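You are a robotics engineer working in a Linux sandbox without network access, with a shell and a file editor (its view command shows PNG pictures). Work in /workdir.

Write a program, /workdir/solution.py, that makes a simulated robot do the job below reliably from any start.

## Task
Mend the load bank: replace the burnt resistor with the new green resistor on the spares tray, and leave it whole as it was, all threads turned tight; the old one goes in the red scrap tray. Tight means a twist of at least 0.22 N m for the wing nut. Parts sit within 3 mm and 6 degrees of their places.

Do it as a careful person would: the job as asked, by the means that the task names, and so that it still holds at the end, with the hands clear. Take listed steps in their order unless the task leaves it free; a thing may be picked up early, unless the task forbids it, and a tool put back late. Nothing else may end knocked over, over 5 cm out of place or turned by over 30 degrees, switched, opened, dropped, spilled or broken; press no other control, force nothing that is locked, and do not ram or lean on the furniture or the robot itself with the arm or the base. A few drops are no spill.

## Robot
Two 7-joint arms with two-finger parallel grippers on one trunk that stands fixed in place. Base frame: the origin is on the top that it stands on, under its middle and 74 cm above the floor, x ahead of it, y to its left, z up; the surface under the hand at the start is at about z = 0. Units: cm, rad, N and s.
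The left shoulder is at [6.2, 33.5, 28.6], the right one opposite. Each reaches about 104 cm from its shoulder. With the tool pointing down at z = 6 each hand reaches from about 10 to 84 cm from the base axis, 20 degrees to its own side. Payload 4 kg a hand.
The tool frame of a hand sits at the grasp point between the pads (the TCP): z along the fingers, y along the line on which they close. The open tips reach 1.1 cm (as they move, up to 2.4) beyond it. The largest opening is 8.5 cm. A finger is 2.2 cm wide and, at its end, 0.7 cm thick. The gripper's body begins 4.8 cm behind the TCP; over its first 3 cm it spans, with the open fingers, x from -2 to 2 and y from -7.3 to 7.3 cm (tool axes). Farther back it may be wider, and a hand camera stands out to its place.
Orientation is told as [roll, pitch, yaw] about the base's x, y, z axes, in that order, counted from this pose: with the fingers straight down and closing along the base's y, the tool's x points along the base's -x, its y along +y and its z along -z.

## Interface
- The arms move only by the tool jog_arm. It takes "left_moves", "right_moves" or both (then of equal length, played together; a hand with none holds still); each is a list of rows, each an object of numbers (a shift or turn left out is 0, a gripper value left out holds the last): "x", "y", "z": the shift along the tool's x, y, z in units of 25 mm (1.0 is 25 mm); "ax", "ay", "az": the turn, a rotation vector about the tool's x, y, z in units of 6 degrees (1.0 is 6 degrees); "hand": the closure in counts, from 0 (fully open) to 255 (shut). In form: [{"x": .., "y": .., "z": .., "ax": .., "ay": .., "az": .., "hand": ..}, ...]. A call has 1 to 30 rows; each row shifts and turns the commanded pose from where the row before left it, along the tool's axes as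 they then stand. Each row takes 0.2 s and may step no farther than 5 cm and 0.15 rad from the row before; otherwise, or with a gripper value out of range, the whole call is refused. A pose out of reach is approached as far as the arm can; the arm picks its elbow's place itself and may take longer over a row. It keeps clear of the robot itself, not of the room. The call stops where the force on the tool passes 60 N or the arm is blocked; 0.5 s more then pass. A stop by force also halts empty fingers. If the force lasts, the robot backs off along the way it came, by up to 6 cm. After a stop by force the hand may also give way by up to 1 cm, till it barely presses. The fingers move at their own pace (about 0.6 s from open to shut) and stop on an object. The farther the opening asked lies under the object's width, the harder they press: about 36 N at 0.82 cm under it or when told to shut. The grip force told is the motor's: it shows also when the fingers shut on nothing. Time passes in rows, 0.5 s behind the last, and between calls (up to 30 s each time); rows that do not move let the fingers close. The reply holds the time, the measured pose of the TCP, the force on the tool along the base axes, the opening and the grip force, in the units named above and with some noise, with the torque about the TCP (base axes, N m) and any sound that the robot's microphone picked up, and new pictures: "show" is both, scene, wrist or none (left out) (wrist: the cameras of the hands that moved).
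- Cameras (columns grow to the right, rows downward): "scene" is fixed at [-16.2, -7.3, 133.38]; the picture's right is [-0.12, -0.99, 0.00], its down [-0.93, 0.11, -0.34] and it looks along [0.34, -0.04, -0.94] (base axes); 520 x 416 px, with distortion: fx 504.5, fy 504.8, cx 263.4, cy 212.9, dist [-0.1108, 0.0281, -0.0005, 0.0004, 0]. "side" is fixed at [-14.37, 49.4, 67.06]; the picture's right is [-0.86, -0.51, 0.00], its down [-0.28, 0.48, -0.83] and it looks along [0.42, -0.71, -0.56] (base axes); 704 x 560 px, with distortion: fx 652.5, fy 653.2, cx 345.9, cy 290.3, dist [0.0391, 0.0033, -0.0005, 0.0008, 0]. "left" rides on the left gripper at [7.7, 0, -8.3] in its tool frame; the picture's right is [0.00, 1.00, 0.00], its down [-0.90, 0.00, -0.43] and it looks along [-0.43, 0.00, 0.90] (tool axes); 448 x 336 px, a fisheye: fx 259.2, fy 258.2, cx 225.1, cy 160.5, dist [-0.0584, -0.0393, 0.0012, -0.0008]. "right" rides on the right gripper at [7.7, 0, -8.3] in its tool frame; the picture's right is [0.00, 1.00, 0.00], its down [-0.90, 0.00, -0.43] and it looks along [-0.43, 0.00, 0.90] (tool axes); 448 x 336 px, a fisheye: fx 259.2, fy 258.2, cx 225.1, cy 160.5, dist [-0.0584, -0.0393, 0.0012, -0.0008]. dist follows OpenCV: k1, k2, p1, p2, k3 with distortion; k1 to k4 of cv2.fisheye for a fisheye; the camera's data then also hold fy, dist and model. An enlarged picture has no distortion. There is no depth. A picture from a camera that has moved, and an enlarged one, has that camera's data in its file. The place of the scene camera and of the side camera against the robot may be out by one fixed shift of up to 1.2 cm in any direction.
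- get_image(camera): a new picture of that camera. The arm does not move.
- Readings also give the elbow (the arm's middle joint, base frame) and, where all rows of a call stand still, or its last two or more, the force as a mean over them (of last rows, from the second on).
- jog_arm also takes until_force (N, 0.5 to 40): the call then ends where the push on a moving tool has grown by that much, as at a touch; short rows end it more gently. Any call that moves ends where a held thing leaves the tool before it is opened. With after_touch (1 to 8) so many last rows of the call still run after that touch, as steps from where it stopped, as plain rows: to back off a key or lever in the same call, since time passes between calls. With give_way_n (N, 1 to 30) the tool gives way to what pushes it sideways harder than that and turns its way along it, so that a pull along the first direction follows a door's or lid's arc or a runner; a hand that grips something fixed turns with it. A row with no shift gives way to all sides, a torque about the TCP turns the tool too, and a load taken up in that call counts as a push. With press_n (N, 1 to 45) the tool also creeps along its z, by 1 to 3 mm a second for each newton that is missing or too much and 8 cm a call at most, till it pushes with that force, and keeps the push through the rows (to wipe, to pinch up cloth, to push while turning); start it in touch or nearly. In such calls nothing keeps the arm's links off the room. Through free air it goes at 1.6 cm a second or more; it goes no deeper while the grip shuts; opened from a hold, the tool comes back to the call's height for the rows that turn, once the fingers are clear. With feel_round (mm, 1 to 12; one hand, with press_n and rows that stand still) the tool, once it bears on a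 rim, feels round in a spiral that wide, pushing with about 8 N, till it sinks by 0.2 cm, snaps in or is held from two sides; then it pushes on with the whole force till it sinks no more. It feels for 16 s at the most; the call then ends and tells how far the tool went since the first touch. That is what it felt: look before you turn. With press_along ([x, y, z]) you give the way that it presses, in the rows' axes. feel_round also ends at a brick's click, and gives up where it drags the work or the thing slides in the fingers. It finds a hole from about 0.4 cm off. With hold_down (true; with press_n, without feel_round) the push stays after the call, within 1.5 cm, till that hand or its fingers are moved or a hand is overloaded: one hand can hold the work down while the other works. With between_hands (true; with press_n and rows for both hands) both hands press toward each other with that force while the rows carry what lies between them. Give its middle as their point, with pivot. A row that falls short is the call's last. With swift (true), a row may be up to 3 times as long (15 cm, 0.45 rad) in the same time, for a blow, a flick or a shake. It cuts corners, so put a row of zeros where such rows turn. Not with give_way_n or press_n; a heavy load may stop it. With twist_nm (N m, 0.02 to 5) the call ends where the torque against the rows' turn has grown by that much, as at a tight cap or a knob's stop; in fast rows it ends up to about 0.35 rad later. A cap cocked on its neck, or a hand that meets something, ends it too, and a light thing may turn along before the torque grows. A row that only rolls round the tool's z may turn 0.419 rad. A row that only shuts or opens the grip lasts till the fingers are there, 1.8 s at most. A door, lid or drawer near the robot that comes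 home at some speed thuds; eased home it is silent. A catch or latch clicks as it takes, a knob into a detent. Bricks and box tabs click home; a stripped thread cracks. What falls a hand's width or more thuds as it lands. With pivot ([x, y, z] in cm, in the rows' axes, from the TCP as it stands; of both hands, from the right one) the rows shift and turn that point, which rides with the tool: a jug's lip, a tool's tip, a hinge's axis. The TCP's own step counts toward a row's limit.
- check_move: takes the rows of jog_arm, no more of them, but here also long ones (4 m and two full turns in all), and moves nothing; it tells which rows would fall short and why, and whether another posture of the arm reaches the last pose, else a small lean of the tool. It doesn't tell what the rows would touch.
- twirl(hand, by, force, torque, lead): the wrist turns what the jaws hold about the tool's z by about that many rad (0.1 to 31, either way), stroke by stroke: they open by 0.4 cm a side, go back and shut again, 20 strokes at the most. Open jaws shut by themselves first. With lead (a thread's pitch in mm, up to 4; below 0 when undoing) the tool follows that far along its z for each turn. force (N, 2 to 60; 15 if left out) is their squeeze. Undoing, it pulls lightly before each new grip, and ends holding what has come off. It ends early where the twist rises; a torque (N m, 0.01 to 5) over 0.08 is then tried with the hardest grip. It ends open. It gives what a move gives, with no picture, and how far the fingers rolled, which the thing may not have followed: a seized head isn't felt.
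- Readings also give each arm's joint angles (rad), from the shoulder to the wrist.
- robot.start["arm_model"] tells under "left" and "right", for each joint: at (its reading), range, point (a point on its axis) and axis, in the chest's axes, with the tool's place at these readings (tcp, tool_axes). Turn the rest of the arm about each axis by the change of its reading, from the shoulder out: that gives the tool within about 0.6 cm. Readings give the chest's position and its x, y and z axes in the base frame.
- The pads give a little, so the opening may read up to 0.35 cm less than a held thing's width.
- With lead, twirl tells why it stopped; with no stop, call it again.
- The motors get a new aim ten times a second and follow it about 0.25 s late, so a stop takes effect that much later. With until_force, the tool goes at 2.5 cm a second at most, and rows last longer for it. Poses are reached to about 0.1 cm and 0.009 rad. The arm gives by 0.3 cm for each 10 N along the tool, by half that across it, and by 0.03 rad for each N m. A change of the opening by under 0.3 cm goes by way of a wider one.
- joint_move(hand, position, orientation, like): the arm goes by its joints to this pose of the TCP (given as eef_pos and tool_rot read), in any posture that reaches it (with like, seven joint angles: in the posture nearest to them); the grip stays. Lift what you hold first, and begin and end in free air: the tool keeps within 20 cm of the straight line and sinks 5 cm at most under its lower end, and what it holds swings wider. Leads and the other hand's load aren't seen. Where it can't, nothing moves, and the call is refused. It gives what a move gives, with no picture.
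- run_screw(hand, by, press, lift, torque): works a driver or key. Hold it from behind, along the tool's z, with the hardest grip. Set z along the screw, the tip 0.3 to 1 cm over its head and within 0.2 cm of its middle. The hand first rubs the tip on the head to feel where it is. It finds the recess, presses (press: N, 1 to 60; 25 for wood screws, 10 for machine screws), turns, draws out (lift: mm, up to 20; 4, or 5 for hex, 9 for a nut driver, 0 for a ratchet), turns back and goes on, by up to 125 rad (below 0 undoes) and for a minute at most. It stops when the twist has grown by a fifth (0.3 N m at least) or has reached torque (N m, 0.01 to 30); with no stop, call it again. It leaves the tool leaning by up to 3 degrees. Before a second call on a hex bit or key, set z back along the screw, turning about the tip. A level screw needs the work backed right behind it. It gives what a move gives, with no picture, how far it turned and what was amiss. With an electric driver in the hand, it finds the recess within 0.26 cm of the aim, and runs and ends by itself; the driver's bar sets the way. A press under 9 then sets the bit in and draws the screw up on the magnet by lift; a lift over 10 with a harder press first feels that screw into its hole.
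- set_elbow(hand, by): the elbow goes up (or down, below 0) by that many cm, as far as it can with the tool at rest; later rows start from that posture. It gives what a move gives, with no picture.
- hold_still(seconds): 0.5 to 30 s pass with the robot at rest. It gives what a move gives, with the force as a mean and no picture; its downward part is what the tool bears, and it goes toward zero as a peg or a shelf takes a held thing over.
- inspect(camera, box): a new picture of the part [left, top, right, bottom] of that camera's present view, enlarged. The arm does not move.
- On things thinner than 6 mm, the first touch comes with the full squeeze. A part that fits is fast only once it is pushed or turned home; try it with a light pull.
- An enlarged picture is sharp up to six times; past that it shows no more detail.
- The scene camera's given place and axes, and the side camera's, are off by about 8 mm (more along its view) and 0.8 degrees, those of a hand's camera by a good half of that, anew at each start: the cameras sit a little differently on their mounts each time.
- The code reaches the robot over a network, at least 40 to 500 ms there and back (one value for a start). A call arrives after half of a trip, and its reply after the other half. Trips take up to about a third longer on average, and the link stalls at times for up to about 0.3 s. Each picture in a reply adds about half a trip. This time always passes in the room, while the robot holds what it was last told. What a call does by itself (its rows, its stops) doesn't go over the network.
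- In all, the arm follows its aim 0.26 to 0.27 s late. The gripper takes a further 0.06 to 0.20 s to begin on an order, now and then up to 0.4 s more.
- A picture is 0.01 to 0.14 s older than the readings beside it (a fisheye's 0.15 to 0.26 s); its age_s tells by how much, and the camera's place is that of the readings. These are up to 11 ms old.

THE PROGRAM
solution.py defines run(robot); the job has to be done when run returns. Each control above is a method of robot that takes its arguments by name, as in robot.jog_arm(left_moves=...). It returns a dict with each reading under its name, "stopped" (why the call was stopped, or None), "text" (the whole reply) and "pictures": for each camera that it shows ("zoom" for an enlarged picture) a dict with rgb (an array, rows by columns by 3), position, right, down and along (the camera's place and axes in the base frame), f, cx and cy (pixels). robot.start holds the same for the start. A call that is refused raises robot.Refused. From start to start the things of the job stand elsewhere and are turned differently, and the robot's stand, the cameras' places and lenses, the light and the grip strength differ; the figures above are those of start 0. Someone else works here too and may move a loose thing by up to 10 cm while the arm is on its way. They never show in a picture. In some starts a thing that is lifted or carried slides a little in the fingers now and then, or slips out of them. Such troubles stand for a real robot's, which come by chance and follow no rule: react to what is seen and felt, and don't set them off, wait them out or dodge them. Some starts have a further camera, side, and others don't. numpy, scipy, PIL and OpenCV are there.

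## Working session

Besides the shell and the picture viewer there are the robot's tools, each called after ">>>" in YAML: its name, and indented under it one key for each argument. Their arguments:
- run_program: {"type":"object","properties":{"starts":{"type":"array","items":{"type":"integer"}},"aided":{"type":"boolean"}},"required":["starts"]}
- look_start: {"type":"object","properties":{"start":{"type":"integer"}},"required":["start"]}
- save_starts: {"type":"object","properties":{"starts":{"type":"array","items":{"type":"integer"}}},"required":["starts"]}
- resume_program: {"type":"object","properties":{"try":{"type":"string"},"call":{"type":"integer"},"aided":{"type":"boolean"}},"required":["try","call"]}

Start 0 reads:
t: 0.0
left_eef_pos: [54.28, 2.61, 30.33]
left_tool_rot: [0.0, 0.0, -0.002]
left_force: [-0.1, 0.3, 0.1]
left_moment: [0.03, 0.01, -0.02]
left_grip_width: 8.51
left_grasp_force: 0.1
left_joint angles: [0.417, 0.679, -0.33, 0.93, 0.206, 1.56, 2.463]
left_elbow: [30.38, 23.0, 61.36]
right_eef_pos: [45.54, -42.13, 38.43]
right_tool_rot: [0.0, -0.002, 0.0]
right_force: [-0.2, 0.2, -0.4]
right_moment: [0.0, 0.03, 0.01]
right_grip_width: 8.51
right_grasp_force: 0.0
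right_joint angles: [0.59, 0.346, 1.203, 1.389, -0.321, 1.62, -2.567]
right_elbow: [18.78, -25.6, 67.96]
chest position: [0.01, -0.0, 28.59]
chest axes: [[1.0, -0.0004, 0.0], [0.0004, 1.0, 0.0], [0.0, 0.0, 1.0]]
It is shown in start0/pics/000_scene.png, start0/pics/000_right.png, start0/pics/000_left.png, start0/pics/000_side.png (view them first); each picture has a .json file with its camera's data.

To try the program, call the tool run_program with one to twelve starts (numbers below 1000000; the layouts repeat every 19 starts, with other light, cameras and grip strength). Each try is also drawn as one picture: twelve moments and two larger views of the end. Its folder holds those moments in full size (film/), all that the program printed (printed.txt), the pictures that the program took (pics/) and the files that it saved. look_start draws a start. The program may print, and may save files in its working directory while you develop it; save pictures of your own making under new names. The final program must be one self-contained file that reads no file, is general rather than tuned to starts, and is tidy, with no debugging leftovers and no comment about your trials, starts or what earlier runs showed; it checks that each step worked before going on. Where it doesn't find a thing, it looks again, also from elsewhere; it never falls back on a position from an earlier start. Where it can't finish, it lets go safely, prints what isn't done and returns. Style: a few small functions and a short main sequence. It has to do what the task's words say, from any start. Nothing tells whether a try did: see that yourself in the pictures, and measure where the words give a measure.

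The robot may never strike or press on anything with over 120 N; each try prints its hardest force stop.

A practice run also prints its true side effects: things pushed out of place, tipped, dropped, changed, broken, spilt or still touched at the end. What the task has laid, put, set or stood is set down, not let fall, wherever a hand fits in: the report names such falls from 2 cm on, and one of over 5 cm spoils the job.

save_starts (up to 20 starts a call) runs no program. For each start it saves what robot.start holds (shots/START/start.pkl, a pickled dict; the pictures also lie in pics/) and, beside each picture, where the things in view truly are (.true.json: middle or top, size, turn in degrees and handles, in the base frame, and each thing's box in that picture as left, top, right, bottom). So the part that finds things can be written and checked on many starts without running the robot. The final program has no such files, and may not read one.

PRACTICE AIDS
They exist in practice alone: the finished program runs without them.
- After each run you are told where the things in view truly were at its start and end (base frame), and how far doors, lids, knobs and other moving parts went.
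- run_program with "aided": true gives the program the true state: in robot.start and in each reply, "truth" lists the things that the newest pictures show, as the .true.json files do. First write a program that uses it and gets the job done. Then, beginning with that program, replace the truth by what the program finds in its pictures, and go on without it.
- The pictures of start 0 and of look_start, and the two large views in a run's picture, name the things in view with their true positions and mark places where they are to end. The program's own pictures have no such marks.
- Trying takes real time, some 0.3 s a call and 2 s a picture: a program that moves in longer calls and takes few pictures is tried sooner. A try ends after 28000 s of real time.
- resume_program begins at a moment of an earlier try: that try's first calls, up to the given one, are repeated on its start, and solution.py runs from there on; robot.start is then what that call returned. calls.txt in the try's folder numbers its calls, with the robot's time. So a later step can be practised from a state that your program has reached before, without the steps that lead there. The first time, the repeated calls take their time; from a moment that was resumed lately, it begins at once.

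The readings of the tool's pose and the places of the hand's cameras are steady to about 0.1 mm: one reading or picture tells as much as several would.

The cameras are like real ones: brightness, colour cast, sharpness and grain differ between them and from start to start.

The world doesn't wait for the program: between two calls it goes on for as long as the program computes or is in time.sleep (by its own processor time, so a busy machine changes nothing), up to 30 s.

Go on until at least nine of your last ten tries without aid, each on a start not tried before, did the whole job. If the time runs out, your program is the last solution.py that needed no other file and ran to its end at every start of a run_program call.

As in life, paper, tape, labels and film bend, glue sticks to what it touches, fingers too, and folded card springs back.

```bash
cd /workdir; ls -laR . | head -50; cat start0/pics/*.json; nproc; free -g; python3 -c "import sys, cv2, numpy, scipy; print(sys.version, cv2.__version__, numpy.__version__, scipy.__version__)"
```

```text
.:
total 16
drwxr-xr-x  4 agent agent 4096 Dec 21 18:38 .
drwxr-xr-x 22 root  root  4096 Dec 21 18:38 ..
drwxr-xr-x  2 agent agent 4096 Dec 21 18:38 pics
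drwxr-xr-x  3 agent agent 4096 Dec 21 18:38 start0

./pics:
total 8
drwxr-xr-x 2 agent agent 4096 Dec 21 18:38 .
drwxr-xr-x 4 agent agent 4096 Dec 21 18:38 ..

./start0:
total 12
drwxr-xr-x 3 agent agent 4096 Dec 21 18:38 .
drwxr-xr-x 4 agent agent 4096 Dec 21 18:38 ..
drwxr-xr-x 2 agent agent 4096 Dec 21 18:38 pics

./start0/pics:
total 1196
drwxr-xr-x 2 agent agent   4096 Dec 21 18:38 .
drwxr-xr-x 3 agent agent   4096 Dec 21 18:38 ..
-rw-r--r-- 1 agent agent    269 Jan  1  1970 000_left.json
-rw-r--r-- 1 agent agent 218654 Jan  1  1970 000_left.png
-rw-r--r-- 1 agent agent    268 Jan  1  1970 000_right.json
-rw-r--r-- 1 agent agent 202789 Jan  1  1970 000_right.png
-rw-r--r-- 1 agent agent    275 Jan  1  1970 000_scene.json
-rw-r--r-- 1 agent agent 284471 Jan  1  1970 000_scene.png
-rw-r--r-- 1 agent agent    273 Jan  1  1970 000_side.json
-rw-r--r-- 1 agent agent 487322 Jan  1  1970 000_side.png
{"position": [46.58, 2.63, 38.6], "right": [0.0003, 1.0, -0.0006], "down": [0.9024, -0.0001, 0.4309], "along": [0.4309, -0.0007, -0.9024], "f": 259.2, "cx": 225.1, "cy": 160.5, "fy": 258.2, "dist": [-0.0584, -0.0393, 0.0012, -0.0008], "model": "fisheye", "age_s": 0.25}{"position": [37.92, -42.11, 46.79], "right": [0.0001, 1.0, -0.001], "down": [0.902, 0.0004, 0.4318], "along": [0.4318, -0.0009, -0.902], "f": 259.2, "cx": 225.1, "cy": 160.5, "fy": 258.2, "dist": [-0.0584, -0.0393, 0.0012, -0.0008], "model": "fisheye", "age_s": 0.22}{"position": [-16.2, -7.3, 133.38], "right": [-0.1173, -0.9931, 0.0], "down": [-0.9333, 0.1102, -0.3418], "along": [0.3394, -0.0401, -0.9398], "f": 504.5, "cx": 263.4, "cy": 212.9, "fy": 504.8, "dist": [-0.1108, 0.0281, -0.0005, 0.0004, 0], "model": "radial", "age_s": 0.052}{"position": [-14.37, 49.4, 67.06], "right": [-0.8598, -0.5107, 0.0], "down":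 [-0.2839, 0.4781, -0.8312], "along": [0.4244, -0.7146, -0.556], "f": 652.5, "cx": 345.9, "cy": 290.3, "fy": 653.2, "dist": [0.0391, 0.0033, -0.0005, 0.0008, 0], "model": "radial", "age_s": 0.117}2
               total        used        free      shared  buff/cache   available
Mem:               3           0           3           0           0           3
Swap:              0           0           0
3.13.15 (main, Aug  5 2026, 12:25:43) [GCC 15.3.0] 4.12.0 2.3.5 1.16.1
```

View /workdir/start0/pics/000_scene.png

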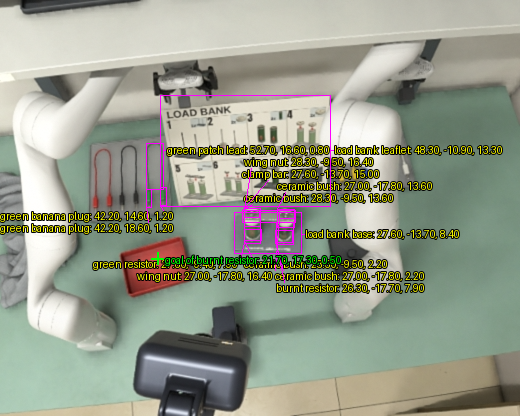

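View /workdir/start0/pics/000_side.png

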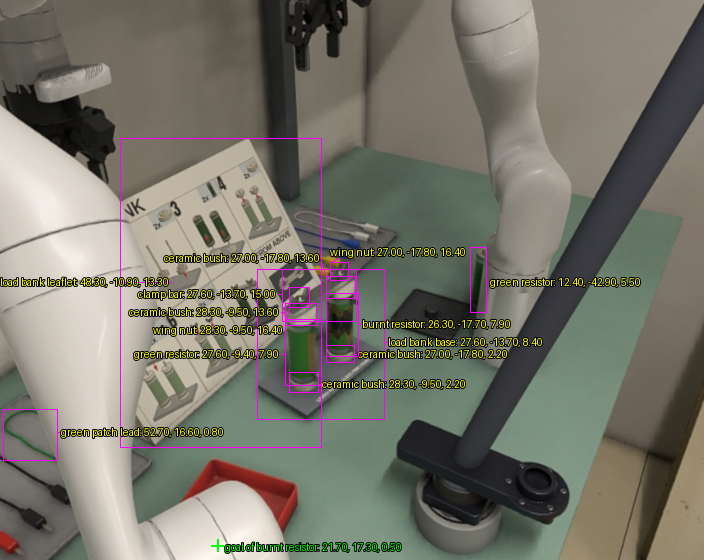

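View /workdir/start0/pics/000_left.png

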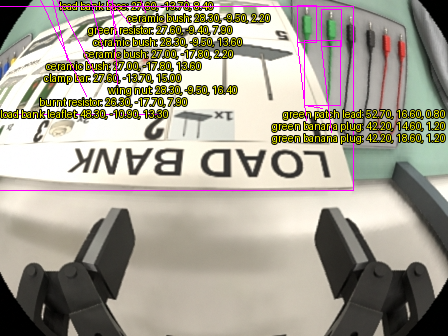

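View /workdir/start0/pics/000_right.png

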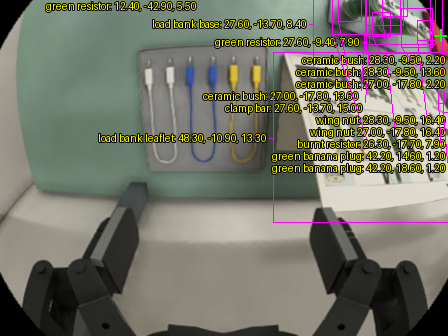

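>>> save_starts:
  starts: [0,1,2,3,4,5,6,7,8,9,10,11,12,13,14,15,16,17,18]

```text
shots/0: start.pkl, pics/000_scene.true.json, pics/000_right.true.json, pics/000_left.true.json, pics/000_side.true.json
shots/1: start.pkl, pics/000_scene.true.json, pics/000_right.true.json, pics/000_left.true.json, pics/000_side.true.json
shots/2: start.pkl, pics/000_scene.true.json, pics/000_right.true.json, pics/000_left.true.json, pics/000_side.true.json
shots/3: start.pkl, pics/000_scene.true.json, pics/000_right.true.json, pics/000_left.true.json, pics/000_side.true.json
shots/4: start.pkl, pics/000_scene.true.json, pics/000_right.true.json, pics/000_left.true.json, pics/000_side.true.json
shots/5: start.pkl, pics/000_scene.true.json, pics/000_right.true.json, pics/000_left.true.json, pics/000_side.true.json
shots/6: start.pkl, pics/000_scene.true.json, pics/000_right.true.json, pics/000_left.true.json, pics/000_side.true.json
shots/7: start.pkl, pics/000_scene.true.json, pics/000_right.true.json, pics/000_left.true.json, pics/000_side.true.json
shots/8: start.pkl, pics/000_scene.true.json, pics/000_right.true.json, pics/000_left.true.json, pics/000_side.true.json
shots/9: start.pkl, pics/000_scene.true.json, pics/000_right.true.json, pics/000_left.true.json, pics/000_side.true.json
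shots/10: start.pkl, pics/000_scene.true.json, pics/000_right.true.json, pics/000_left.true.json, pics/000_side.true.json
shots/11: start.pkl, pics/000_scene.true.json, pics/000_right.true.json, pics/000_left.true.json, pics/000_side.true.json
shots/12: start.pkl, pics/000_scene.true.json, pics/000_right.true.json, pics/000_left.true.json, pics/000_side.true.json
shots/13: start.pkl, pics/000_scene.true.json, pics/000_right.true.json, pics/000_left.true.json, pics/000_side.true.json
shots/14: start.pkl, pics/000_scene.true.json, pics/000_right.true.json, pics/000_left.true.json, pics/000_side.true.json
shots/15: start.pkl, pics/000_scene.true.json, pics/000_right.true.json, pics/000_left.true.json, pics/000_side.true.json
shots/16: start.pkl, pics/000_scene.true.json, pics/000_right.true.json, pics/000_left.true.json, pics/000_side.true.json
shots/17: start.pkl, pics/000_scene.true.json, pics/000_right.true.json, pics/000_left.true.json, pics/000_side.true.json
shots/18: start.pkl, pics/000_scene.true.json, pics/000_right.true.json, pics/000_left.true.json, pics/000_side.true.json
```

```bash
cd /workdir; ls -R shots/0; cat shots/0/pics/000_side.true.json; echo; cat shots/0/pics/000_scene.true.json; echo; python3 -c "
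import pickle
s=pickle.load(open('shots/0/start.pkl','rb'))
for k,v in s.items():
    if k!='pictures': print(k, v)
for k,v in s['pictures'].items(): print(k,{a:(b if a!='rgb' else b.shape) for a,b in v.items()})
"
```

```text
shots/0:
pics
start.pkl

shots/0/pics:
000_left.json
000_left.png
000_left.true.json
000_right.json
000_right.png
000_right.true.json
000_scene.json
000_scene.png
000_scene.true.json
000_side.json
000_side.png
000_side.true.json
{"time_s": 0.0, "things": [{"name": "load bank base", "centre": [27.6, -13.7, 8.4], "size": [18.0, 10.0, 16.8], "yaw": -99.0, "tilt": 0, "foot_top_z": [0.0, 16.8], "box": [257, 269, 384, 419]}, {"name": "ceramic bush", "centre": [28.3, -9.5, 2.2], "size": [4.4, 4.4, 1.8], "yaw": -99.0, "tilt": 0, "foot_top_z": [1.3, 3.1], "box": [289, 372, 318, 392]}, {"name": "green resistor", "centre": [27.6, -9.4, 7.9], "size": [4.0, 5.4, 11.0], "yaw": -99.0, "tilt": 0, "foot_top_z": [2.4, 13.4], "box": [285, 319, 321, 385]}, {"name": "ceramic bush", "centre": [28.3, -9.5, 13.6], "size": [4.4, 4.4, 1.8], "yaw": -99.0, "tilt": 180, "foot_top_z": [12.7, 14.5], "box": [285, 303, 316, 325]}, {"name": "ceramic bush", "centre": [27.0, -17.8, 2.2], "size": [4.4, 4.4, 1.8], "yaw": -99.0, "tilt": 0, "foot_top_z": [1.3, 3.1], "box": [326, 345, 354, 362]}, {"name": "green resistor", "centre": [12.4, -42.9, 5.5], "size": [4.0, 5.4, 11.0], "yaw": -81.0, "tilt": 0, "foot_top_z": [0.0, 11.0], "box": [470, 247, 486, 312]}, {"name": "ceramic bush", "centre": [27.0, -17.8, 13.6], "size": [4.4, 4.4, 1.8], "yaw": -99.0, "tilt": 180, "foot_top_z": [12.7, 14.5], "box": [326, 276, 355, 298]}, {"name": "clamp bar", "centre": [27.6, -13.7, 15.0], "size": [13.2, 2.2, 1.0], "yaw": -99.0, "tilt": 0, "foot_top_z": [14.5, 15.5], "box": [282, 269, 356, 321]}, {"name":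 "wing nut", "centre": [28.3, -9.5, 16.4], "size": [3.6, 1.4, 1.8], "yaw": -99.0, "tilt": 0, "foot_top_z": [15.5, 17.3], "box": [289, 287, 309, 307]}, {"name": "wing nut", "centre": [27.0, -17.8, 16.4], "size": [3.6, 1.4, 1.8], "yaw": -99.0, "tilt": 0, "foot_top_z": [15.5, 17.3], "box": [330, 262, 348, 280]}, {"name": "burnt resistor", "centre": [26.3, -17.7, 7.9], "size": [4.0, 5.4, 11.0], "yaw": -99.0, "tilt": 0, "foot_top_z": [2.4, 13.4], "box": [326, 293, 358, 356]}, {"name": "red scrap tray inside", "top": [21.7, 17.3, 0.5], "size": [16.0, 11.0], "yaw": -80.0}, {"name": "load bank leaflet", "centre": [48.3, -10.9, 13.3], "size": [42.0, 19.3, 26.5], "yaw": -91.0, "tilt": 0, "foot_top_z": [0.0, 26.5], "box": [120, 138, 321, 447]}, {"name": "green patch lead", "centre": [52.7, 16.6, 0.8], "corners": [[44.9, 14.6, 1.2], [59.5, 15.2, 0.7], [59.5, 17.9, 0.7], [44.9, 18.6, 1.2]], "top_z": 1.2, "box": [3, 409, 57, 460]}, {"name": "green banana plug", "centre": [42.2, 14.6, 1.2], "size": [1.3, 1.3, 5.6], "yaw": -90.0, "tilt": 90, "foot_top_z": [0.5, 1.8]}, {"name": "green banana plug", "centre": [42.2, 18.6, 1.2], "size": [1.3, 1.3, 5.6], "yaw": -90.0, "tilt": 90, "foot_top_z": [0.5, 1.8]}]}
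{"time_s": 0.0, "things": [{"name": "load bank base", "centre": [27.6, -13.7, 8.4], "size": [18.0, 10.0, 16.8], "yaw": -99.0, "tilt": 0, "foot_top_z": [0.0, 16.8], "box": [234, 212, 301, 253]}, {"name": "ceramic bush", "centre": [28.3, -9.5, 2.2], "size": [4.4, 4.4, 1.8], "yaw": -99.0, "tilt": 0, "foot_top_z": [1.3, 3.1], "box": [244, 229, 261, 240]}, {"name": "green resistor", "centre": [27.6, -9.4, 7.9], "size": [4.0, 5.4, 11.0], "yaw": -99.0, "tilt": 0, "foot_top_z": [2.4, 13.4], "box": [244, 222, 260, 243]}, {"name": "ceramic bush", "centre": [28.3, -9.5, 13.6], "size": [4.4, 4.4, 1.8], "yaw": -99.0, "tilt": 180, "foot_top_z": [12.7, 14.5], "box": [244, 208, 260, 226]}, {"name": "ceramic bush", "centre": [27.0, -17.8, 2.2], "size": [4.4, 4.4, 1.8], "yaw": -99.0, "tilt": 0, "foot_top_z": [1.3, 3.1], "box": [275, 230, 292, 242]}, {"name": "green resistor", "centre": [12.4, -42.9, 5.5], "size": [4.0, 5.4, 11.0], "yaw": -81.0, "tilt": 0, "foot_top_z": [0.0, 11.0]}, {"name": "ceramic bush", "centre": [27.0, -17.8, 13.6], "size": [4.4, 4.4, 1.8], "yaw": -99.0, "tilt": 180, "foot_top_z": [12.7, 14.5], "box": [277, 209, 294, 227]}, {"name": "clamp bar", "centre": [27.6, -13.7, 15.0], "size": [13.2, 2.2, 1.0], "yaw": -99.0, "tilt": 0, "foot_top_z": [14.5, 15.5], "box": [242, 210, 295, 222]}, {"name": "wing nut", "centre": [28.3, -9.5, 16.4], "size": [3.6, 1.4, 1.8], "yaw": -99.0, "tilt": 0, "foot_top_z": [15.5, 17.3], "box": [244, 210, 259, 217]}, {"name": "wing nut", "centre": [27.0, -17.8, 16.4], "size": [3.6, 1.4, 1.8], "yaw": -99.0, "tilt": 0, "foot_top_z": [15.5, 17.3], "box": [279, 212, 294, 218]}, {"name": "burnt resistor", "centre": [26.3, -17.7, 7.9], "size": [4.0, 5.4, 11.0], "yaw": -99.0, "tilt": 0, "foot_top_z": [2.4, 13.4], "box": [276, 222, 293, 244]}, {"name":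 "red scrap tray inside", "top": [21.7, 17.3, 0.5], "size": [16.0, 11.0], "yaw": -80.0}, {"name": "load bank leaflet", "centre": [48.3, -10.9, 13.3], "size": [42.0, 19.3, 26.5], "yaw": -91.0, "tilt": 0, "foot_top_z": [0.0, 26.5], "box": [160, 95, 330, 206]}, {"name": "green patch lead", "centre": [52.7, 16.6, 0.8], "corners": [[44.9, 14.6, 1.2], [59.5, 15.2, 0.7], [59.5, 17.9, 0.7], [44.9, 18.6, 1.2]], "top_z": 1.2, "box": [146, 143, 163, 189]}, {"name": "green banana plug", "centre": [42.2, 14.6, 1.2], "size": [1.3, 1.3, 5.6], "yaw": -90.0, "tilt": 90, "foot_top_z": [0.5, 1.8], "box": [160, 187, 166, 205]}, {"name": "green banana plug", "centre": [42.2, 18.6, 1.2], "size": [1.3, 1.3, 5.6], "yaw": -90.0, "tilt": 90, "foot_top_z": [0.5, 1.8], "box": [146, 189, 151, 207]}]}
stopped None
text t: 0.0
left_eef_pos: [54.28, 2.61, 30.33]
left_tool_rot: [0.0, 0.0, -0.002]
left_force: [-0.1, 0.3, 0.1]
left_moment: [0.03, 0.01, -0.02]
left_grip_width: 8.51
left_grasp_force: 0.1
left_joint angles: [0.417, 0.679, -0.33, 0.93, 0.206, 1.56, 2.463]
left_elbow: [30.38, 23.0, 61.36]
right_eef_pos: [45.54, -42.13, 38.43]
right_tool_rot: [0.0, -0.002, 0.0]
right_force: [-0.2, 0.2, -0.4]
right_moment: [0.0, 0.03, 0.01]
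right_grip_width: 8.51
right_grasp_force: 0.0
right_joint angles: [0.59, 0.346, 1.203, 1.389, -0.321, 1.62, -2.567]
right_elbow: [18.78, -25.6, 67.96]
chest position: [0.01, -0.0, 28.59]
chest axes: [[1.0, -0.0004, 0.0], [0.0004, 1.0, 0.0], [0.0, 0.0, 1.0]]
t 0.0
left_eef_pos [54.28, 2.61, 30.33]
left_tool_rot [0.0, 0.0, -0.002]
left_force [-0.1, 0.3, 0.1]
left_moment [0.03, 0.01, -0.02]
left_grip_width 8.51
left_grasp_force 0.1
left_joint angles [0.417, 0.679, -0.33, 0.93, 0.206, 1.56, 2.463]
left_elbow [30.38, 23.0, 61.36]
right_eef_pos [45.54, -42.13, 38.43]
right_tool_rot [0.0, -0.002, 0.0]
right_force [-0.2, 0.2, -0.4]
right_moment [0.0, 0.03, 0.01]
right_grip_width 8.51
right_grasp_force 0.0
right_joint angles [0.59, 0.346, 1.203, 1.389, -0.321, 1.62, -2.567]
right_elbow [18.78, -25.6, 67.96]
chest position [0.01, -0.0, 28.59]
chest axes [[1.0, -0.0004, 0.0], [0.0004, 1.0, 0.0], [0.0, 0.0, 1.0]]
arm_model {'left': {'at': [0.41678, 0.67858, -0.33039, 0.92974, 0.20508, 1.56032, 2.46231], 'range': [[-3.05433, 3.05433], [-2.19911, 2.19911], [-3.05433, 3.05433], [0.03491, 2.53073], [-3.05433, 3.05433], [-2.04204, 2.04204], [-3.05433, 3.05433]], 'point': [[6.0, 33.0, -12.83], [6.22, 33.49, 0.0], [18.55, 28.73, 16.38], [30.24, 22.9, 32.89], [46.05, 9.31, 32.8], [54.28, 2.64, 32.69], [54.27, 2.62, 15.95]], 'axis': [[0.0, 0.0, -1.0], [0.4048, 0.9144, 0.0], [0.574, -0.2541, 0.7784], [0.6138, 0.7628, -0.2036], [0.7777, -0.6286, -0.0103], [0.6286, 0.7777, 0.0001], [0.0002, -0.0001, -1.0]], 'slides': [False, False, False, False, False, False, False], 'tcp': [54.28, 2.62, 1.74], 'tool_axes': [[-1.0, 0.0005, -0.0002], [0.0005, 1.0, -0.0001], [0.0002, -0.0001, -1.0]]}, 'right': {'at': [0.5901, 0.34523, 1.20236, 1.38858, -0.32149, 1.62019, -2.56686], 'range': [[-3.05433, 3.05433],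 [-2.19911, 2.19911], [-3.05433, 3.05433], [0.03491, 2.53073], [-3.05433, 3.05433], [-2.04204, 2.04204], [-3.05433, 3.05433]], 'point': [[6.0, -33.0, -12.83], [6.3, -33.45, 0.0], [12.57, -30.01, 19.8], [18.82, -25.55, 39.4], [36.63, -36.36, 40.25], [45.52, -42.1, 40.79], [45.55, -42.1, 24.04]], 'axis': [[0.0, 0.0, 1.0], [-0.5564, 0.8309, 0.0], [-0.2812, -0.1883, -0.941], [0.5291, 0.7877, -0.3157], [-0.8383, 0.5428, -0.0507], [0.5435, 0.8394, -0.0001], [-0.0011, 0.0008, 1.0]], 'slides': [False, False, False, False, False, False, False], 'tcp': [45.57, -42.11, 9.84], 'tool_axes': [[-1.0, -0.0001, -0.0011], [-0.0001, 1.0, -0.0008], [0.0011, -0.0008, -1.0]]}}
scene {'position': array([-16.2 ,  -7.3 , 133.38]), 'right': array([-0.1173, -0.9931,  0.    ]), 'down': array([-0.9333,  0.1102, -0.3418]), 'along': array([ 0.3394, -0.0401, -0.9398]), 'f': 504.5, 'cx': 263.4, 'cy': 212.9, 'fy': 504.8, 'dist': array([-0.1108,  0.0281, -0.0005,  0.0004,  0.    ]), 'model': 'radial', 'age_s': 0.052, 'rgb': (416, 520, 3)}
right {'position': array([ 37.92, -42.11,  46.79]), 'right': array([ 1.e-04,  1.e+00, -1.e-03]), 'down': array([9.020e-01, 4.000e-04, 4.318e-01]), 'along': array([ 4.318e-01, -9.000e-04, -9.020e-01]), 'f': 259.2, 'cx': 225.1, 'cy': 160.5, 'fy': 258.2, 'dist': array([-0.0584, -0.0393,  0.0012, -0.0008]), 'model': 'fisheye', 'age_s': 0.22, 'rgb': (336, 448, 3)}
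left {'position': array([46.58,  2.63, 38.6 ]), 'right': array([ 3.e-04,  1.e+00, -6.e-04]), 'down': array([ 9.024e-01, -1.000e-04,  4.309e-01]), 'along': array([ 4.309e-01, -7.000e-04, -9.024e-01]), 'f': 259.2, 'cx': 225.1, 'cy': 160.5, 'fy': 258.2, 'dist': array([-0.0584, -0.0393,  0.0012, -0.0008]), 'model': 'fisheye', 'age_s': 0.25, 'rgb': (336, 448, 3)}
side {'position': array([-14.37,  49.4 ,  67.06]), 'right': array([-0.8598, -0.5107,  0.    ]), 'down': array([-0.2839,  0.4781, -0.8312]), 'along': array([ 0.4244, -0.7146, -0.556 ]), 'f': 652.5, 'cx': 345.9, 'cy': 290.3, 'fy': 653.2, 'dist': array([ 0.0391,  0.0033, -0.0005,  0.0008,  0.    ]), 'model': 'radial', 'age_s': 0.117, 'rgb': (560, 704, 3)}
```

```bash
cd /workdir; python3 -c "
import pickle, json, glob
import numpy as np
from PIL import Image
ims=[]
for i in range(19):
    s=pickle.load(open(f'shots/{i}/start.pkl','rb'))
    T={}
    for f in sorted(glob.glob(f'shots/{i}/pics/*.true.json')):
        for t in json.load(open(f))['things']:
            T[(t['name'],tuple(t.get('centre',t.get('top'))))]=t
    print('==',i,list(s['pictures']), s['left_eef_pos'], s['left_tool_rot'], s['right_eef_pos'], s['right_tool_rot'], s['chest position'], s['arm_model']['left']['point'][1], s['pictures']['scene']['position'])
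    for (n,c),t in T.items():
        if any(w in n for w in ['plug','bush','lead']): continue
        print('   ',n,c,t.get('size'),t.get('yaw'))
    ims.append(s['pictures']['scene']['rgb'])
print([i.shape for i in ims])
"
```

```text
== 0 ['scene', 'right', 'left', 'side'] [54.28, 2.61, 30.33] [0.0, 0.0, -0.002] [45.54, -42.13, 38.43] [0.0, -0.002, 0.0] [0.01, -0.0, 28.59] [6.22, 33.49, 0.0] [-16.2   -7.3  133.38]
    load bank base (27.6, -13.7, 8.4) [18.0, 10.0, 16.8] -99.0
    green resistor (27.6, -9.4, 7.9) [4.0, 5.4, 11.0] -99.0
    green resistor (12.4, -42.9, 5.5) [4.0, 5.4, 11.0] -81.0
    clamp bar (27.6, -13.7, 15.0) [13.2, 2.2, 1.0] -99.0
    wing nut (28.3, -9.5, 16.4) [3.6, 1.4, 1.8] -99.0
    wing nut (27.0, -17.8, 16.4) [3.6, 1.4, 1.8] -99.0
    burnt resistor (26.3, -17.7, 7.9) [4.0, 5.4, 11.0] -99.0
    red scrap tray inside (21.7, 17.3, 0.5) [16.0, 11.0] -80.0
    load bank leaflet (48.3, -10.9, 13.3) [42.0, 19.3, 26.5] -91.0
== 1 ['scene', 'right', 'left', 'side'] [54.27, -3.06, 30.34] [-0.002, 0.0, 0.0] [47.28, -43.12, 30.31] [0.0, 0.0, 0.0] [0.0, -0.01, 28.57] [6.27, 33.47, 0.0] [ -4.86 -22.26 137.67]
    load bank base (22.8, -11.7, 8.4) [18.0, 10.0, 16.8] -90.0
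    green resistor (22.1, -7.5, 7.9) [4.0, 5.4, 11.0] -90.0
    green resistor (35.0, -48.5, 5.5) [4.0, 5.4, 11.0] -18.0
    clamp bar (22.8, -11.7, 15.0) [13.2, 2.2, 1.0] -90.0
    wing nut (22.8, -7.5, 16.4) [3.6, 1.4, 1.8] -90.0
    wing nut (22.8, -15.9, 16.4) [3.6, 1.4, 1.8] -90.0
    burnt resistor (22.1, -15.9, 7.9) [4.0, 5.4, 11.0] -90.0
    red scrap tray inside (19.3, 12.6, 0.5) [16.0, 11.0] -61.0
    load bank leaflet (53.0, -16.0, 13.3) [42.0, 19.3, 26.5] -90.0
== 2 ['scene', 'right', 'left', 'side'] [54.35, -1.57, 30.34] [0.0, 0.0, 0.0] [43.8, -46.62, 36.99] [0.0, 0.0, 0.0] [-0.01, -0.0, 28.57] [6.25, 33.47, 0.0] [ -2.21   9.69 101.58]
    load bank base (16.3, -12.6, 8.4) [18.0, 10.0, 16.8] -135.0
    green resistor (18.8, -9.1, 7.9) [4.0, 5.4, 11.0] -135.0
    green resistor (24.8, -50.1, 5.5) [4.0, 5.4, 11.0] -39.0
    clamp bar (16.3, -12.6, 15.0) [13.2, 2.2, 1.0] -135.0
    wing nut (19.3, -9.6, 16.4) [3.6, 1.4, 1.8] -135.0
    wing nut (13.4, -15.5, 16.4) [3.6, 1.4, 1.8] -135.0
    burnt resistor (12.9, -15.0, 7.9) [4.0, 5.4, 11.0] -135.0
    red scrap tray inside (24.7, 13.6, 0.5) [16.0, 11.0] -105.0
    load bank leaflet (52.8, -15.9, 13.3) [42.0, 19.3, 26.5] -86.0
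== 3 ['scene', 'right', 'left', 'side'] [53.77, 7.8, 36.09] [0.0, 0.0, -0.002] [35.85, -28.83, 34.96] [0.0, 0.0, -0.002] [0.0, -0.01, 28.58] [6.14, 33.52, 0.0] [ -3.88 -20.17 101.42]
    load bank base (31.2, -13.8, 8.4) [18.0, 10.0, 16.8] -35.0
    green resistor (27.4, -11.9, 7.9) [4.0, 5.4, 11.0] -35.0
    green resistor (25.3, -40.1, 5.5) [4.0, 5.4, 11.0] -42.0
    clamp bar (31.2, -13.8, 15.0) [13.2, 2.2, 1.0] -35.0
    wing nut (27.8, -11.4, 16.4) [3.6, 1.4, 1.8] -35.0
    wing nut (34.6, -16.2, 16.4) [3.6, 1.4, 1.8] -35.0
    burnt resistor (34.2, -16.8, 7.9) [4.0, 5.4, 11.0] -35.0
    red scrap tray inside (21.6, 24.3, 0.5) [16.0, 11.0] -74.0
    load bank leaflet (53.0, -6.0, 13.3) [42.0, 19.3, 26.5] -90.0
    spares tray (24.5, -30.0, 1.1) [11.0, 11.0, 2.1] -90.0
== 4 ['scene', 'right', 'left', 'side'] [54.35, 0.86, 32.8] [0.0, 0.0, 0.0] [49.58, -49.6, 30.33] [0.0, 0.0, 0.0] [0.01, 0.0, 28.59] [6.27, 33.47, 0.0] [ 12.78   9.96 104.15]
    load bank base (28.2, -17.2, 8.4) [18.0, 10.0, 16.8] -108.0
    green resistor (28.8, -13.0, 7.9) [4.0, 5.4, 11.0] -108.0
    green resistor (26.0, -49.3, 5.5) [4.0, 5.4, 11.0] 153.0
    clamp bar (28.2, -17.2, 15.0) [13.2, 2.2, 1.0] -108.0
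    wing nut (29.5, -13.2, 16.4) [3.6, 1.4, 1.8] -108.0
    wing nut (26.9, -21.2, 16.4) [3.6, 1.4, 1.8] -108.0
    burnt resistor (26.2, -21.0, 7.9) [4.0, 5.4, 11.0] -108.0
    red scrap tray inside (23.5, 15.7, 0.5) [16.0, 11.0] -120.0
    load bank leaflet (53.0, -16.0, 13.3) [42.0, 19.3, 26.5] -90.0
== 5 ['scene', 'right', 'left', 'side'] [36.56, 8.97, 38.43] [0.0, 0.0, 0.0] [45.38, -29.92, 33.36] [0.0, 0.0, -0.002] [0.01, -0.0, 28.57] [6.17, 33.51, 0.0] [ 16.77 -13.05 101.31]
    load bank base (26.8, -5.0, 8.4) [18.0, 10.0, 16.8] -67.0
    green resistor (24.5, -1.4, 7.9) [4.0, 5.4, 11.0] -67.0
    green resistor (28.5, -23.9, 5.5) [4.0, 5.4, 11.0] 172.0
    clamp bar (26.8, -5.0, 15.0) [13.2, 2.2, 1.0] -67.0
    wing nut (25.2, -1.1, 16.4) [3.6, 1.4, 1.8] -67.0
    wing nut (28.5, -8.9, 16.4) [3.6, 1.4, 1.8] -67.0
    burnt resistor (27.8, -9.1, 7.9) [4.0, 5.4, 11.0] -67.0
    red scrap tray inside (25.8, 17.7, 0.5) [16.0, 11.0] -112.0
    load bank leaflet (53.0, -11.0, 13.3) [42.0, 19.3, 26.5] -90.0
== 6 ['scene', 'right', 'left', 'side'] [54.17, -4.01, 30.31] [0.0, 0.0, 0.0] [40.31, -36.5, 33.47] [0.0, -0.002, -0.002] [0.02, 0.01, 28.59] [6.29, 33.45, 0.0] [ 10.09 -13.02 102.49]
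    load bank base (23.9, -12.3, 8.4) [18.0, 10.0, 16.8] -68.0
    green resistor (21.7, -8.7, 7.9) [4.0, 5.4, 11.0] -68.0
    green resistor (36.1, -39.4, 5.5) [4.0, 5.4, 11.0] 75.0
    clamp bar (23.9, -12.3, 15.0) [13.2, 2.2, 1.0] -68.0
    wing nut (22.4, -8.4, 16.4) [3.6, 1.4, 1.8] -68.0
    wing nut (25.5, -16.2, 16.4) [3.6, 1.4, 1.8] -68.0
    burnt resistor (24.8, -16.5, 7.9) [4.0, 5.4, 11.0] -68.0
    red scrap tray inside (18.5, 14.9, 0.5) [16.0, 11.0] -91.0
    load bank leaflet (53.0, -11.0, 13.3) [42.0, 19.3, 26.5] -90.0
== 7 ['scene', 'right', 'left', 'side'] [45.36, -7.6, 38.17] [0.0, 0.0, 0.0] [40.09, -51.13, 35.33] [0.0, 0.0, 0.0] [-0.01, -0.01, 28.58] [6.41, 33.34, 0.0] [ -2.13  -8.54 106.15]
    load bank base (16.6, -12.6, 8.4) [18.0, 10.0, 16.8] -120.0
    green resistor (18.0, -8.6, 7.9) [4.0, 5.4, 11.0] -120.0
    green resistor (24.6, -28.5, 5.5) [4.0, 5.4, 11.0] 118.0
    clamp bar (16.6, -12.6, 15.0) [13.2, 2.2, 1.0] -120.0
    wing nut (18.7, -9.0, 16.4) [3.6, 1.4, 1.8] -120.0
    wing nut (14.5, -16.3, 16.4) [3.6, 1.4, 1.8] -120.0
    burnt resistor (13.9, -15.9, 7.9) [4.0, 5.4, 11.0] -120.0
    red scrap tray inside (23.8, 11.5, 0.5) [16.0, 11.0] -102.0
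    load bank leaflet (53.0, -16.0, 13.3) [42.0, 19.3, 26.5] -90.0
== 8 ['scene', 'right', 'left', 'side'] [36.78, 7.88, 32.74] [0.0, 0.0, 0.0] [30.19, -22.45, 39.14] [0.0, 0.0, -0.002] [0.0, 0.0, 28.58] [6.23, 33.49, 0.0] [ -6.11 -11.83 100.78]
    load bank base (20.8, -7.6, 8.4) [18.0, 10.0, 16.8] -83.0
    green resistor (19.6, -3.5, 7.9) [4.0, 5.4, 11.0] -83.0
    green resistor (25.3, -38.8, 5.5) [4.0, 5.4, 11.0] -116.0
    clamp bar (20.8, -7.6, 15.0) [13.2, 2.2, 1.0] -83.0
    wing nut (20.3, -3.4, 16.4) [3.6, 1.4, 1.8] -83.0
    wing nut (21.4, -11.8, 16.4) [3.6, 1.4, 1.8] -83.0
    burnt resistor (20.7, -11.9, 7.9) [4.0, 5.4, 11.0] -83.0
    red scrap tray inside (20.7, 17.9, 0.5) [16.0, 11.0] -80.0
    load bank leaflet (52.9, -5.5, 13.3) [42.0, 19.3, 26.5] -92.0
    red scrap tray (20.7, 17.9, 1.8) [17.0, 12.0, 3.5] -80.0
== 9 ['scene', 'right', 'left', 'side'] [45.95, 0.08, 36.01] [0.0, 0.0, 0.0] [36.81, -27.61, 38.48] [0.0, 0.0, -0.002] [0.01, -0.01, 28.59] [6.35, 33.41, 0.0] [  4.38 -22.42 133.17]
    load bank base (22.7, -11.1, 8.4) [18.0, 10.0, 16.8] -29.0
    green resistor (18.7, -9.6, 7.9) [4.0, 5.4, 11.0] -29.0
    green resistor (37.6, -26.6, 5.5) [4.0, 5.4, 11.0] -44.0
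    clamp bar (22.7, -11.1, 15.0) [13.2, 2.2, 1.0] -29.0
    wing nut (19.0, -9.0, 16.4) [3.6, 1.4, 1.8] -29.0
    wing nut (26.4, -13.1, 16.4) [3.6, 1.4, 1.8] -29.0
    burnt resistor (26.0, -13.8, 7.9) [4.0, 5.4, 11.0] -29.0
    red scrap tray inside (23.6, 16.7, 0.5) [16.0, 11.0] -99.0
    load bank leaflet (53.0, -11.0, 13.3) [42.0, 19.3, 26.5] -90.0
== 10 ['scene', 'right', 'left', 'side'] [45.25, 8.25, 30.31] [0.0, 0.0, 0.0] [45.89, -38.81, 37.45] [0.0, 0.0, 0.0] [0.01, -0.01, 28.58] [6.16, 33.51, 0.0] [ -2.52  -5.   102.78]
    load bank base (25.0, -9.9, 8.4) [18.0, 10.0, 16.8] -80.0
    green resistor (23.6, -5.9, 7.9) [4.0, 5.4, 11.0] -80.0
    green resistor (27.3, -31.0, 5.5) [4.0, 5.4, 11.0] 1.0
    clamp bar (25.0, -9.9, 15.0) [13.2, 2.2, 1.0] -80.0
    wing nut (24.3, -5.8, 16.4) [3.6, 1.4, 1.8] -80.0
    wing nut (25.8, -14.0, 16.4) [3.6, 1.4, 1.8] -80.0
    burnt resistor (25.1, -14.2, 7.9) [4.0, 5.4, 11.0] -80.0
    red scrap tray inside (21.6, 12.0, 0.5) [16.0, 11.0] -55.0
== 11 ['scene', 'right', 'left', 'side'] [54.2, -3.61, 34.58] [0.0, 0.0, -0.002] [30.06, -34.82, 40.87] [0.0, 0.0, -0.002] [0.0, -0.01, 28.6] [6.3, 33.45, 0.0] [26.55 19.05 96.02]
    load bank base (21.2, -14.3, 8.4) [18.0, 10.0, 16.8] -57.0
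    green resistor (18.3, -11.1, 7.9) [4.0, 5.4, 11.0] -57.0
    green resistor (12.9, -41.7, 5.5) [4.0, 5.4, 11.0] -13.0
    clamp bar (21.2, -14.3, 15.0) [13.2, 2.2, 1.0] -57.0
    wing nut (18.9, -10.8, 16.4) [3.6, 1.4, 1.8] -57.0
    wing nut (23.5, -17.8, 16.4) [3.6, 1.4, 1.8] -57.0
    burnt resistor (22.9, -18.2, 7.9) [4.0, 5.4, 11.0] -57.0
    red scrap tray inside (20.8, 9.6, 0.5) [16.0, 11.0] -122.0
    load bank leaflet (53.0, -16.0, 13.3) [42.0, 19.3, 26.5] -90.0
== 12 ['scene', 'right', 'left', 'side'] [45.23, -8.25, 32.78] [0.0, 0.0, 0.0] [16.93, -66.27, 32.86] [0.0, 0.0, 0.0] [0.0, 0.01, 28.58] [6.38, 33.38, 0.0] [ 36.49 -88.22 138.93]
    load bank base (53.7, -59.7, 8.4) [18.0, 10.0, 16.8] 4.0
    green resistor (49.5, -60.7, 7.9) [4.0, 5.4, 11.0] 4.0
    green resistor (64.4, -74.8, 5.5) [4.0, 5.4, 11.0] 25.0
    clamp bar (53.7, -59.7, 15.0) [13.2, 2.2, 1.0] 4.0
    wing nut (49.5, -60.0, 16.4) [3.6, 1.4, 1.8] 4.0
    wing nut (57.9, -59.4, 16.4) [3.6, 1.4, 1.8] 4.0
    burnt resistor (57.9, -60.1, 7.9) [4.0, 5.4, 11.0] 4.0
    red scrap tray inside (45.0, -36.7, 0.5) [16.0, 11.0] -24.0
    grey t-shirt (31.7, -2.2, 2.9) None None
== 13 ['scene', 'right', 'left', 'side'] [41.58, 35.0, 37.88] [0.0, -0.002, 0.0] [37.0, -6.71, 37.75] [0.0, 0.0, 0.0] [0.01, 0.0, 28.6] [6.5, 32.81, 0.0] [  2.7    7.64 101.36]
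    load bank base (24.4, 4.8, 8.4) [18.0, 10.0, 16.8] -144.0
    green resistor (27.4, 7.9, 7.9) [4.0, 5.4, 11.0] -144.0
    green resistor (20.4, -12.4, 5.5) [4.0, 5.4, 11.0] 107.0
    clamp bar (24.4, 4.8, 15.0) [13.2, 2.2, 1.0] -144.0
    wing nut (27.8, 7.3, 16.4) [3.6, 1.4, 1.8] -144.0
    wing nut (21.0, 2.4, 16.4) [3.6, 1.4, 1.8] -144.0
    burnt resistor (20.6, 2.9, 7.9) [4.0, 5.4, 11.0] -144.0
    red scrap tray inside (23.5, 27.3, 0.5) [16.0, 11.0] -111.0
    load bank leaflet (53.0, -1.0, 13.3) [42.0, 19.3, 26.5] -90.0
== 14 ['scene', 'right', 'left', 'side'] [54.22, -3.66, 30.33] [0.0, 0.0, 0.0] [37.25, -50.43, 37.85] [0.0, 0.0, 0.0] [-0.0, -0.02, 28.59] [6.31, 33.44, 0.0] [-9.6   0.32 77.9 ]
    load bank base (16.3, -12.8, 8.4) [18.0, 10.0, 16.8] -95.0
    green resistor (16.0, -8.6, 7.9) [4.0, 5.4, 11.0] -95.0
    green resistor (26.8, -17.2, 5.5) [4.0, 5.4, 11.0] -7.0
    clamp bar (16.3, -12.8, 15.0) [13.2, 2.2, 1.0] -95.0
    wing nut (16.7, -8.6, 16.4) [3.6, 1.4, 1.8] -95.0
    wing nut (16.0, -17.0, 16.4) [3.6, 1.4, 1.8] -95.0
    burnt resistor (15.3, -16.9, 7.9) [4.0, 5.4, 11.0] -95.0
    red scrap tray inside (19.9, 23.8, 0.5) [16.0, 11.0] -105.0
    load bank leaflet (53.0, -6.0, 13.3) [42.0, 19.3, 26.5] -90.0
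== 15 ['scene', 'right', 'left', 'side'] [45.98, 0.17, 36.68] [0.0, 0.0, 0.0] [30.02, -22.72, 41.32] [0.0, 0.0, 0.0] [0.01, -0.01, 28.6] [6.35, 33.41, 0.0] [  0.58  -6.89 102.98]
    load bank base (13.4, -6.8, 8.4) [18.0, 10.0, 16.8] -83.0
    green resistor (12.2, -2.8, 7.9) [4.0, 5.4, 11.0] -83.0
    green resistor (31.2, -10.6, 5.5) [4.0, 5.4, 11.0] -48.0
    clamp bar (13.4, -6.8, 15.0) [13.2, 2.2, 1.0] -83.0
    wing nut (12.9, -2.7, 16.4) [3.6, 1.4, 1.8] -83.0
    wing nut (14.0, -11.0, 16.4) [3.6, 1.4, 1.8] -83.0
    burnt resistor (13.3, -11.1, 7.9) [4.0, 5.4, 11.0] -83.0
    red scrap tray inside (17.7, 17.4, 0.5) [16.0, 11.0] -111.0
    load bank leaflet (53.6, -11.2, 13.3) [42.0, 19.3, 26.5] -91.0
== 16 ['scene', 'right', 'left', 'side'] [54.24, -3.18, 30.32] [0.0, 0.0, 0.001] [40.47, -47.9, 38.08] [0.0, 0.0, 0.0] [-0.01, 0.0, 28.6] [6.28, 33.46, 0.0] [-13.25   2.27 134.45]
    load bank base (16.8, -13.8, 8.4) [18.0, 10.0, 16.8] -154.0
    green resistor (20.2, -11.3, 7.9) [4.0, 5.4, 11.0] -154.0
    green resistor (36.6, -32.6, 5.5) [4.0, 5.4, 11.0] 74.0
    clamp bar (16.8, -13.8, 15.0) [13.2, 2.2, 1.0] -154.0
    wing nut (20.5, -12.0, 16.4) [3.6, 1.4, 1.8] -154.0
    wing nut (13.0, -15.7, 16.4) [3.6, 1.4, 1.8] -154.0
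    burnt resistor (12.7, -15.1, 7.9) [4.0, 5.4, 11.0] -154.0
    red scrap tray inside (23.4, 8.6, 0.5) [16.0, 11.0] -114.0
    load bank leaflet (53.0, -16.0, 13.3) [42.0, 19.3, 26.5] -90.0
== 17 ['scene', 'right', 'left', 'side'] [36.82, 7.61, 38.43] [0.0, -0.002, -0.002] [48.43, -24.68, 30.35] [0.002, -0.002, -0.002] [0.01, 0.0, 28.58] [6.23, 33.49, 0.0] [  0.98  -6.41 101.82]
    load bank base (30.6, -6.5, 8.4) [18.0, 10.0, 16.8] -77.0
    green resistor (28.9, -2.6, 7.9) [4.0, 5.4, 11.0] -77.0
    green resistor (18.7, -7.7, 5.5) [4.0, 5.4, 11.0] 23.0
    clamp bar (30.6, -6.5, 15.0) [13.2, 2.2, 1.0] -77.0
    wing nut (29.6, -2.4, 16.4) [3.6, 1.4, 1.8] -77.0
    wing nut (31.5, -10.6, 16.4) [3.6, 1.4, 1.8] -77.0
    burnt resistor (30.8, -10.8, 7.9) [4.0, 5.4, 11.0] -77.0
    red scrap tray inside (19.2, 25.8, 0.5) [16.0, 11.0] -97.0
== 18 ['scene', 'right', 'left', 'side'] [54.34, -1.62, 32.63] [0.0, 0.0, 0.0] [30.23, -34.69, 41.11] [0.0, 0.0, -0.002] [0.01, -0.01, 28.59] [6.29, 33.46, 0.0] [-2.72  2.58 94.8 ]
    load bank base (19.4, -16.3, 8.4) [18.0, 10.0, 16.8] -114.0
    green resistor (20.5, -12.2, 7.9) [4.0, 5.4, 11.0] -114.0
    green resistor (30.8, -32.1, 5.5) [4.0, 5.4, 11.0] 86.0
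    clamp bar (19.4, -16.3, 15.0) [13.2, 2.2, 1.0] -114.0
    wing nut (21.2, -12.5, 16.4) [3.6, 1.4, 1.8] -114.0
    wing nut (17.7, -20.2, 16.4) [3.6, 1.4, 1.8] -114.0
    burnt resistor (17.1, -19.9, 7.9) [4.0, 5.4, 11.0] -114.0
    red scrap tray inside (18.7, 8.4, 0.5) [16.0, 11.0] -61.0
    load bank leaflet (53.6, -15.8, 13.3) [42.0, 19.3, 26.5] -93.0
[(416, 520, 3), (416, 520, 3), (416, 520, 3), (416, 520, 3), (416, 520, 3), (416, 520, 3), (416, 520, 3), (416, 520, 3), (416, 520, 3), (416, 520, 3), (416, 520, 3), (416, 520, 3), (416, 520, 3), (416, 520, 3), (416, 520, 3), (416, 520, 3), (416, 520, 3), (416, 520, 3), (416, 520, 3)]
```

```bash
cd /workdir; mkdir -p dev view; cat > dev/montage.py <<'E'
import pickle, cv2, numpy as np, sys
def grid(ims, cols):
    h=max(i.shape[0] for i in ims); w=max(i.shape[1] for i in ims)
    rows=(len(ims)+cols-1)//cols
    G=np.zeros((rows*h,cols*w,3),np.uint8)
    for k,i in enumerate(ims):
        G[(k//cols)*h:(k//cols)*h+i.shape[0],(k%cols)*w:(k%cols)*w+i.shape[1]]=i
    return G
if __name__=='__main__':
    for cam in ['scene']:
        ims=[]
        for i in range(19):
            s=pickle.load(open(f'shots/{i}/start.pkl','rb'))
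            im=s['pictures'][cam]['rgb'][...,::-1].copy()
            cv2.putText(im,str(i),(5,25),0,1,(0,255,255),2)
            ims.append(im)
        cv2.imwrite(f'view/{cam}_a.png',grid(ims[:9],3))
        cv2.imwrite(f'view/{cam}_b.png',grid(ims[9:],4))
E
python3 dev/montage.py
```

```text
(no output)
```

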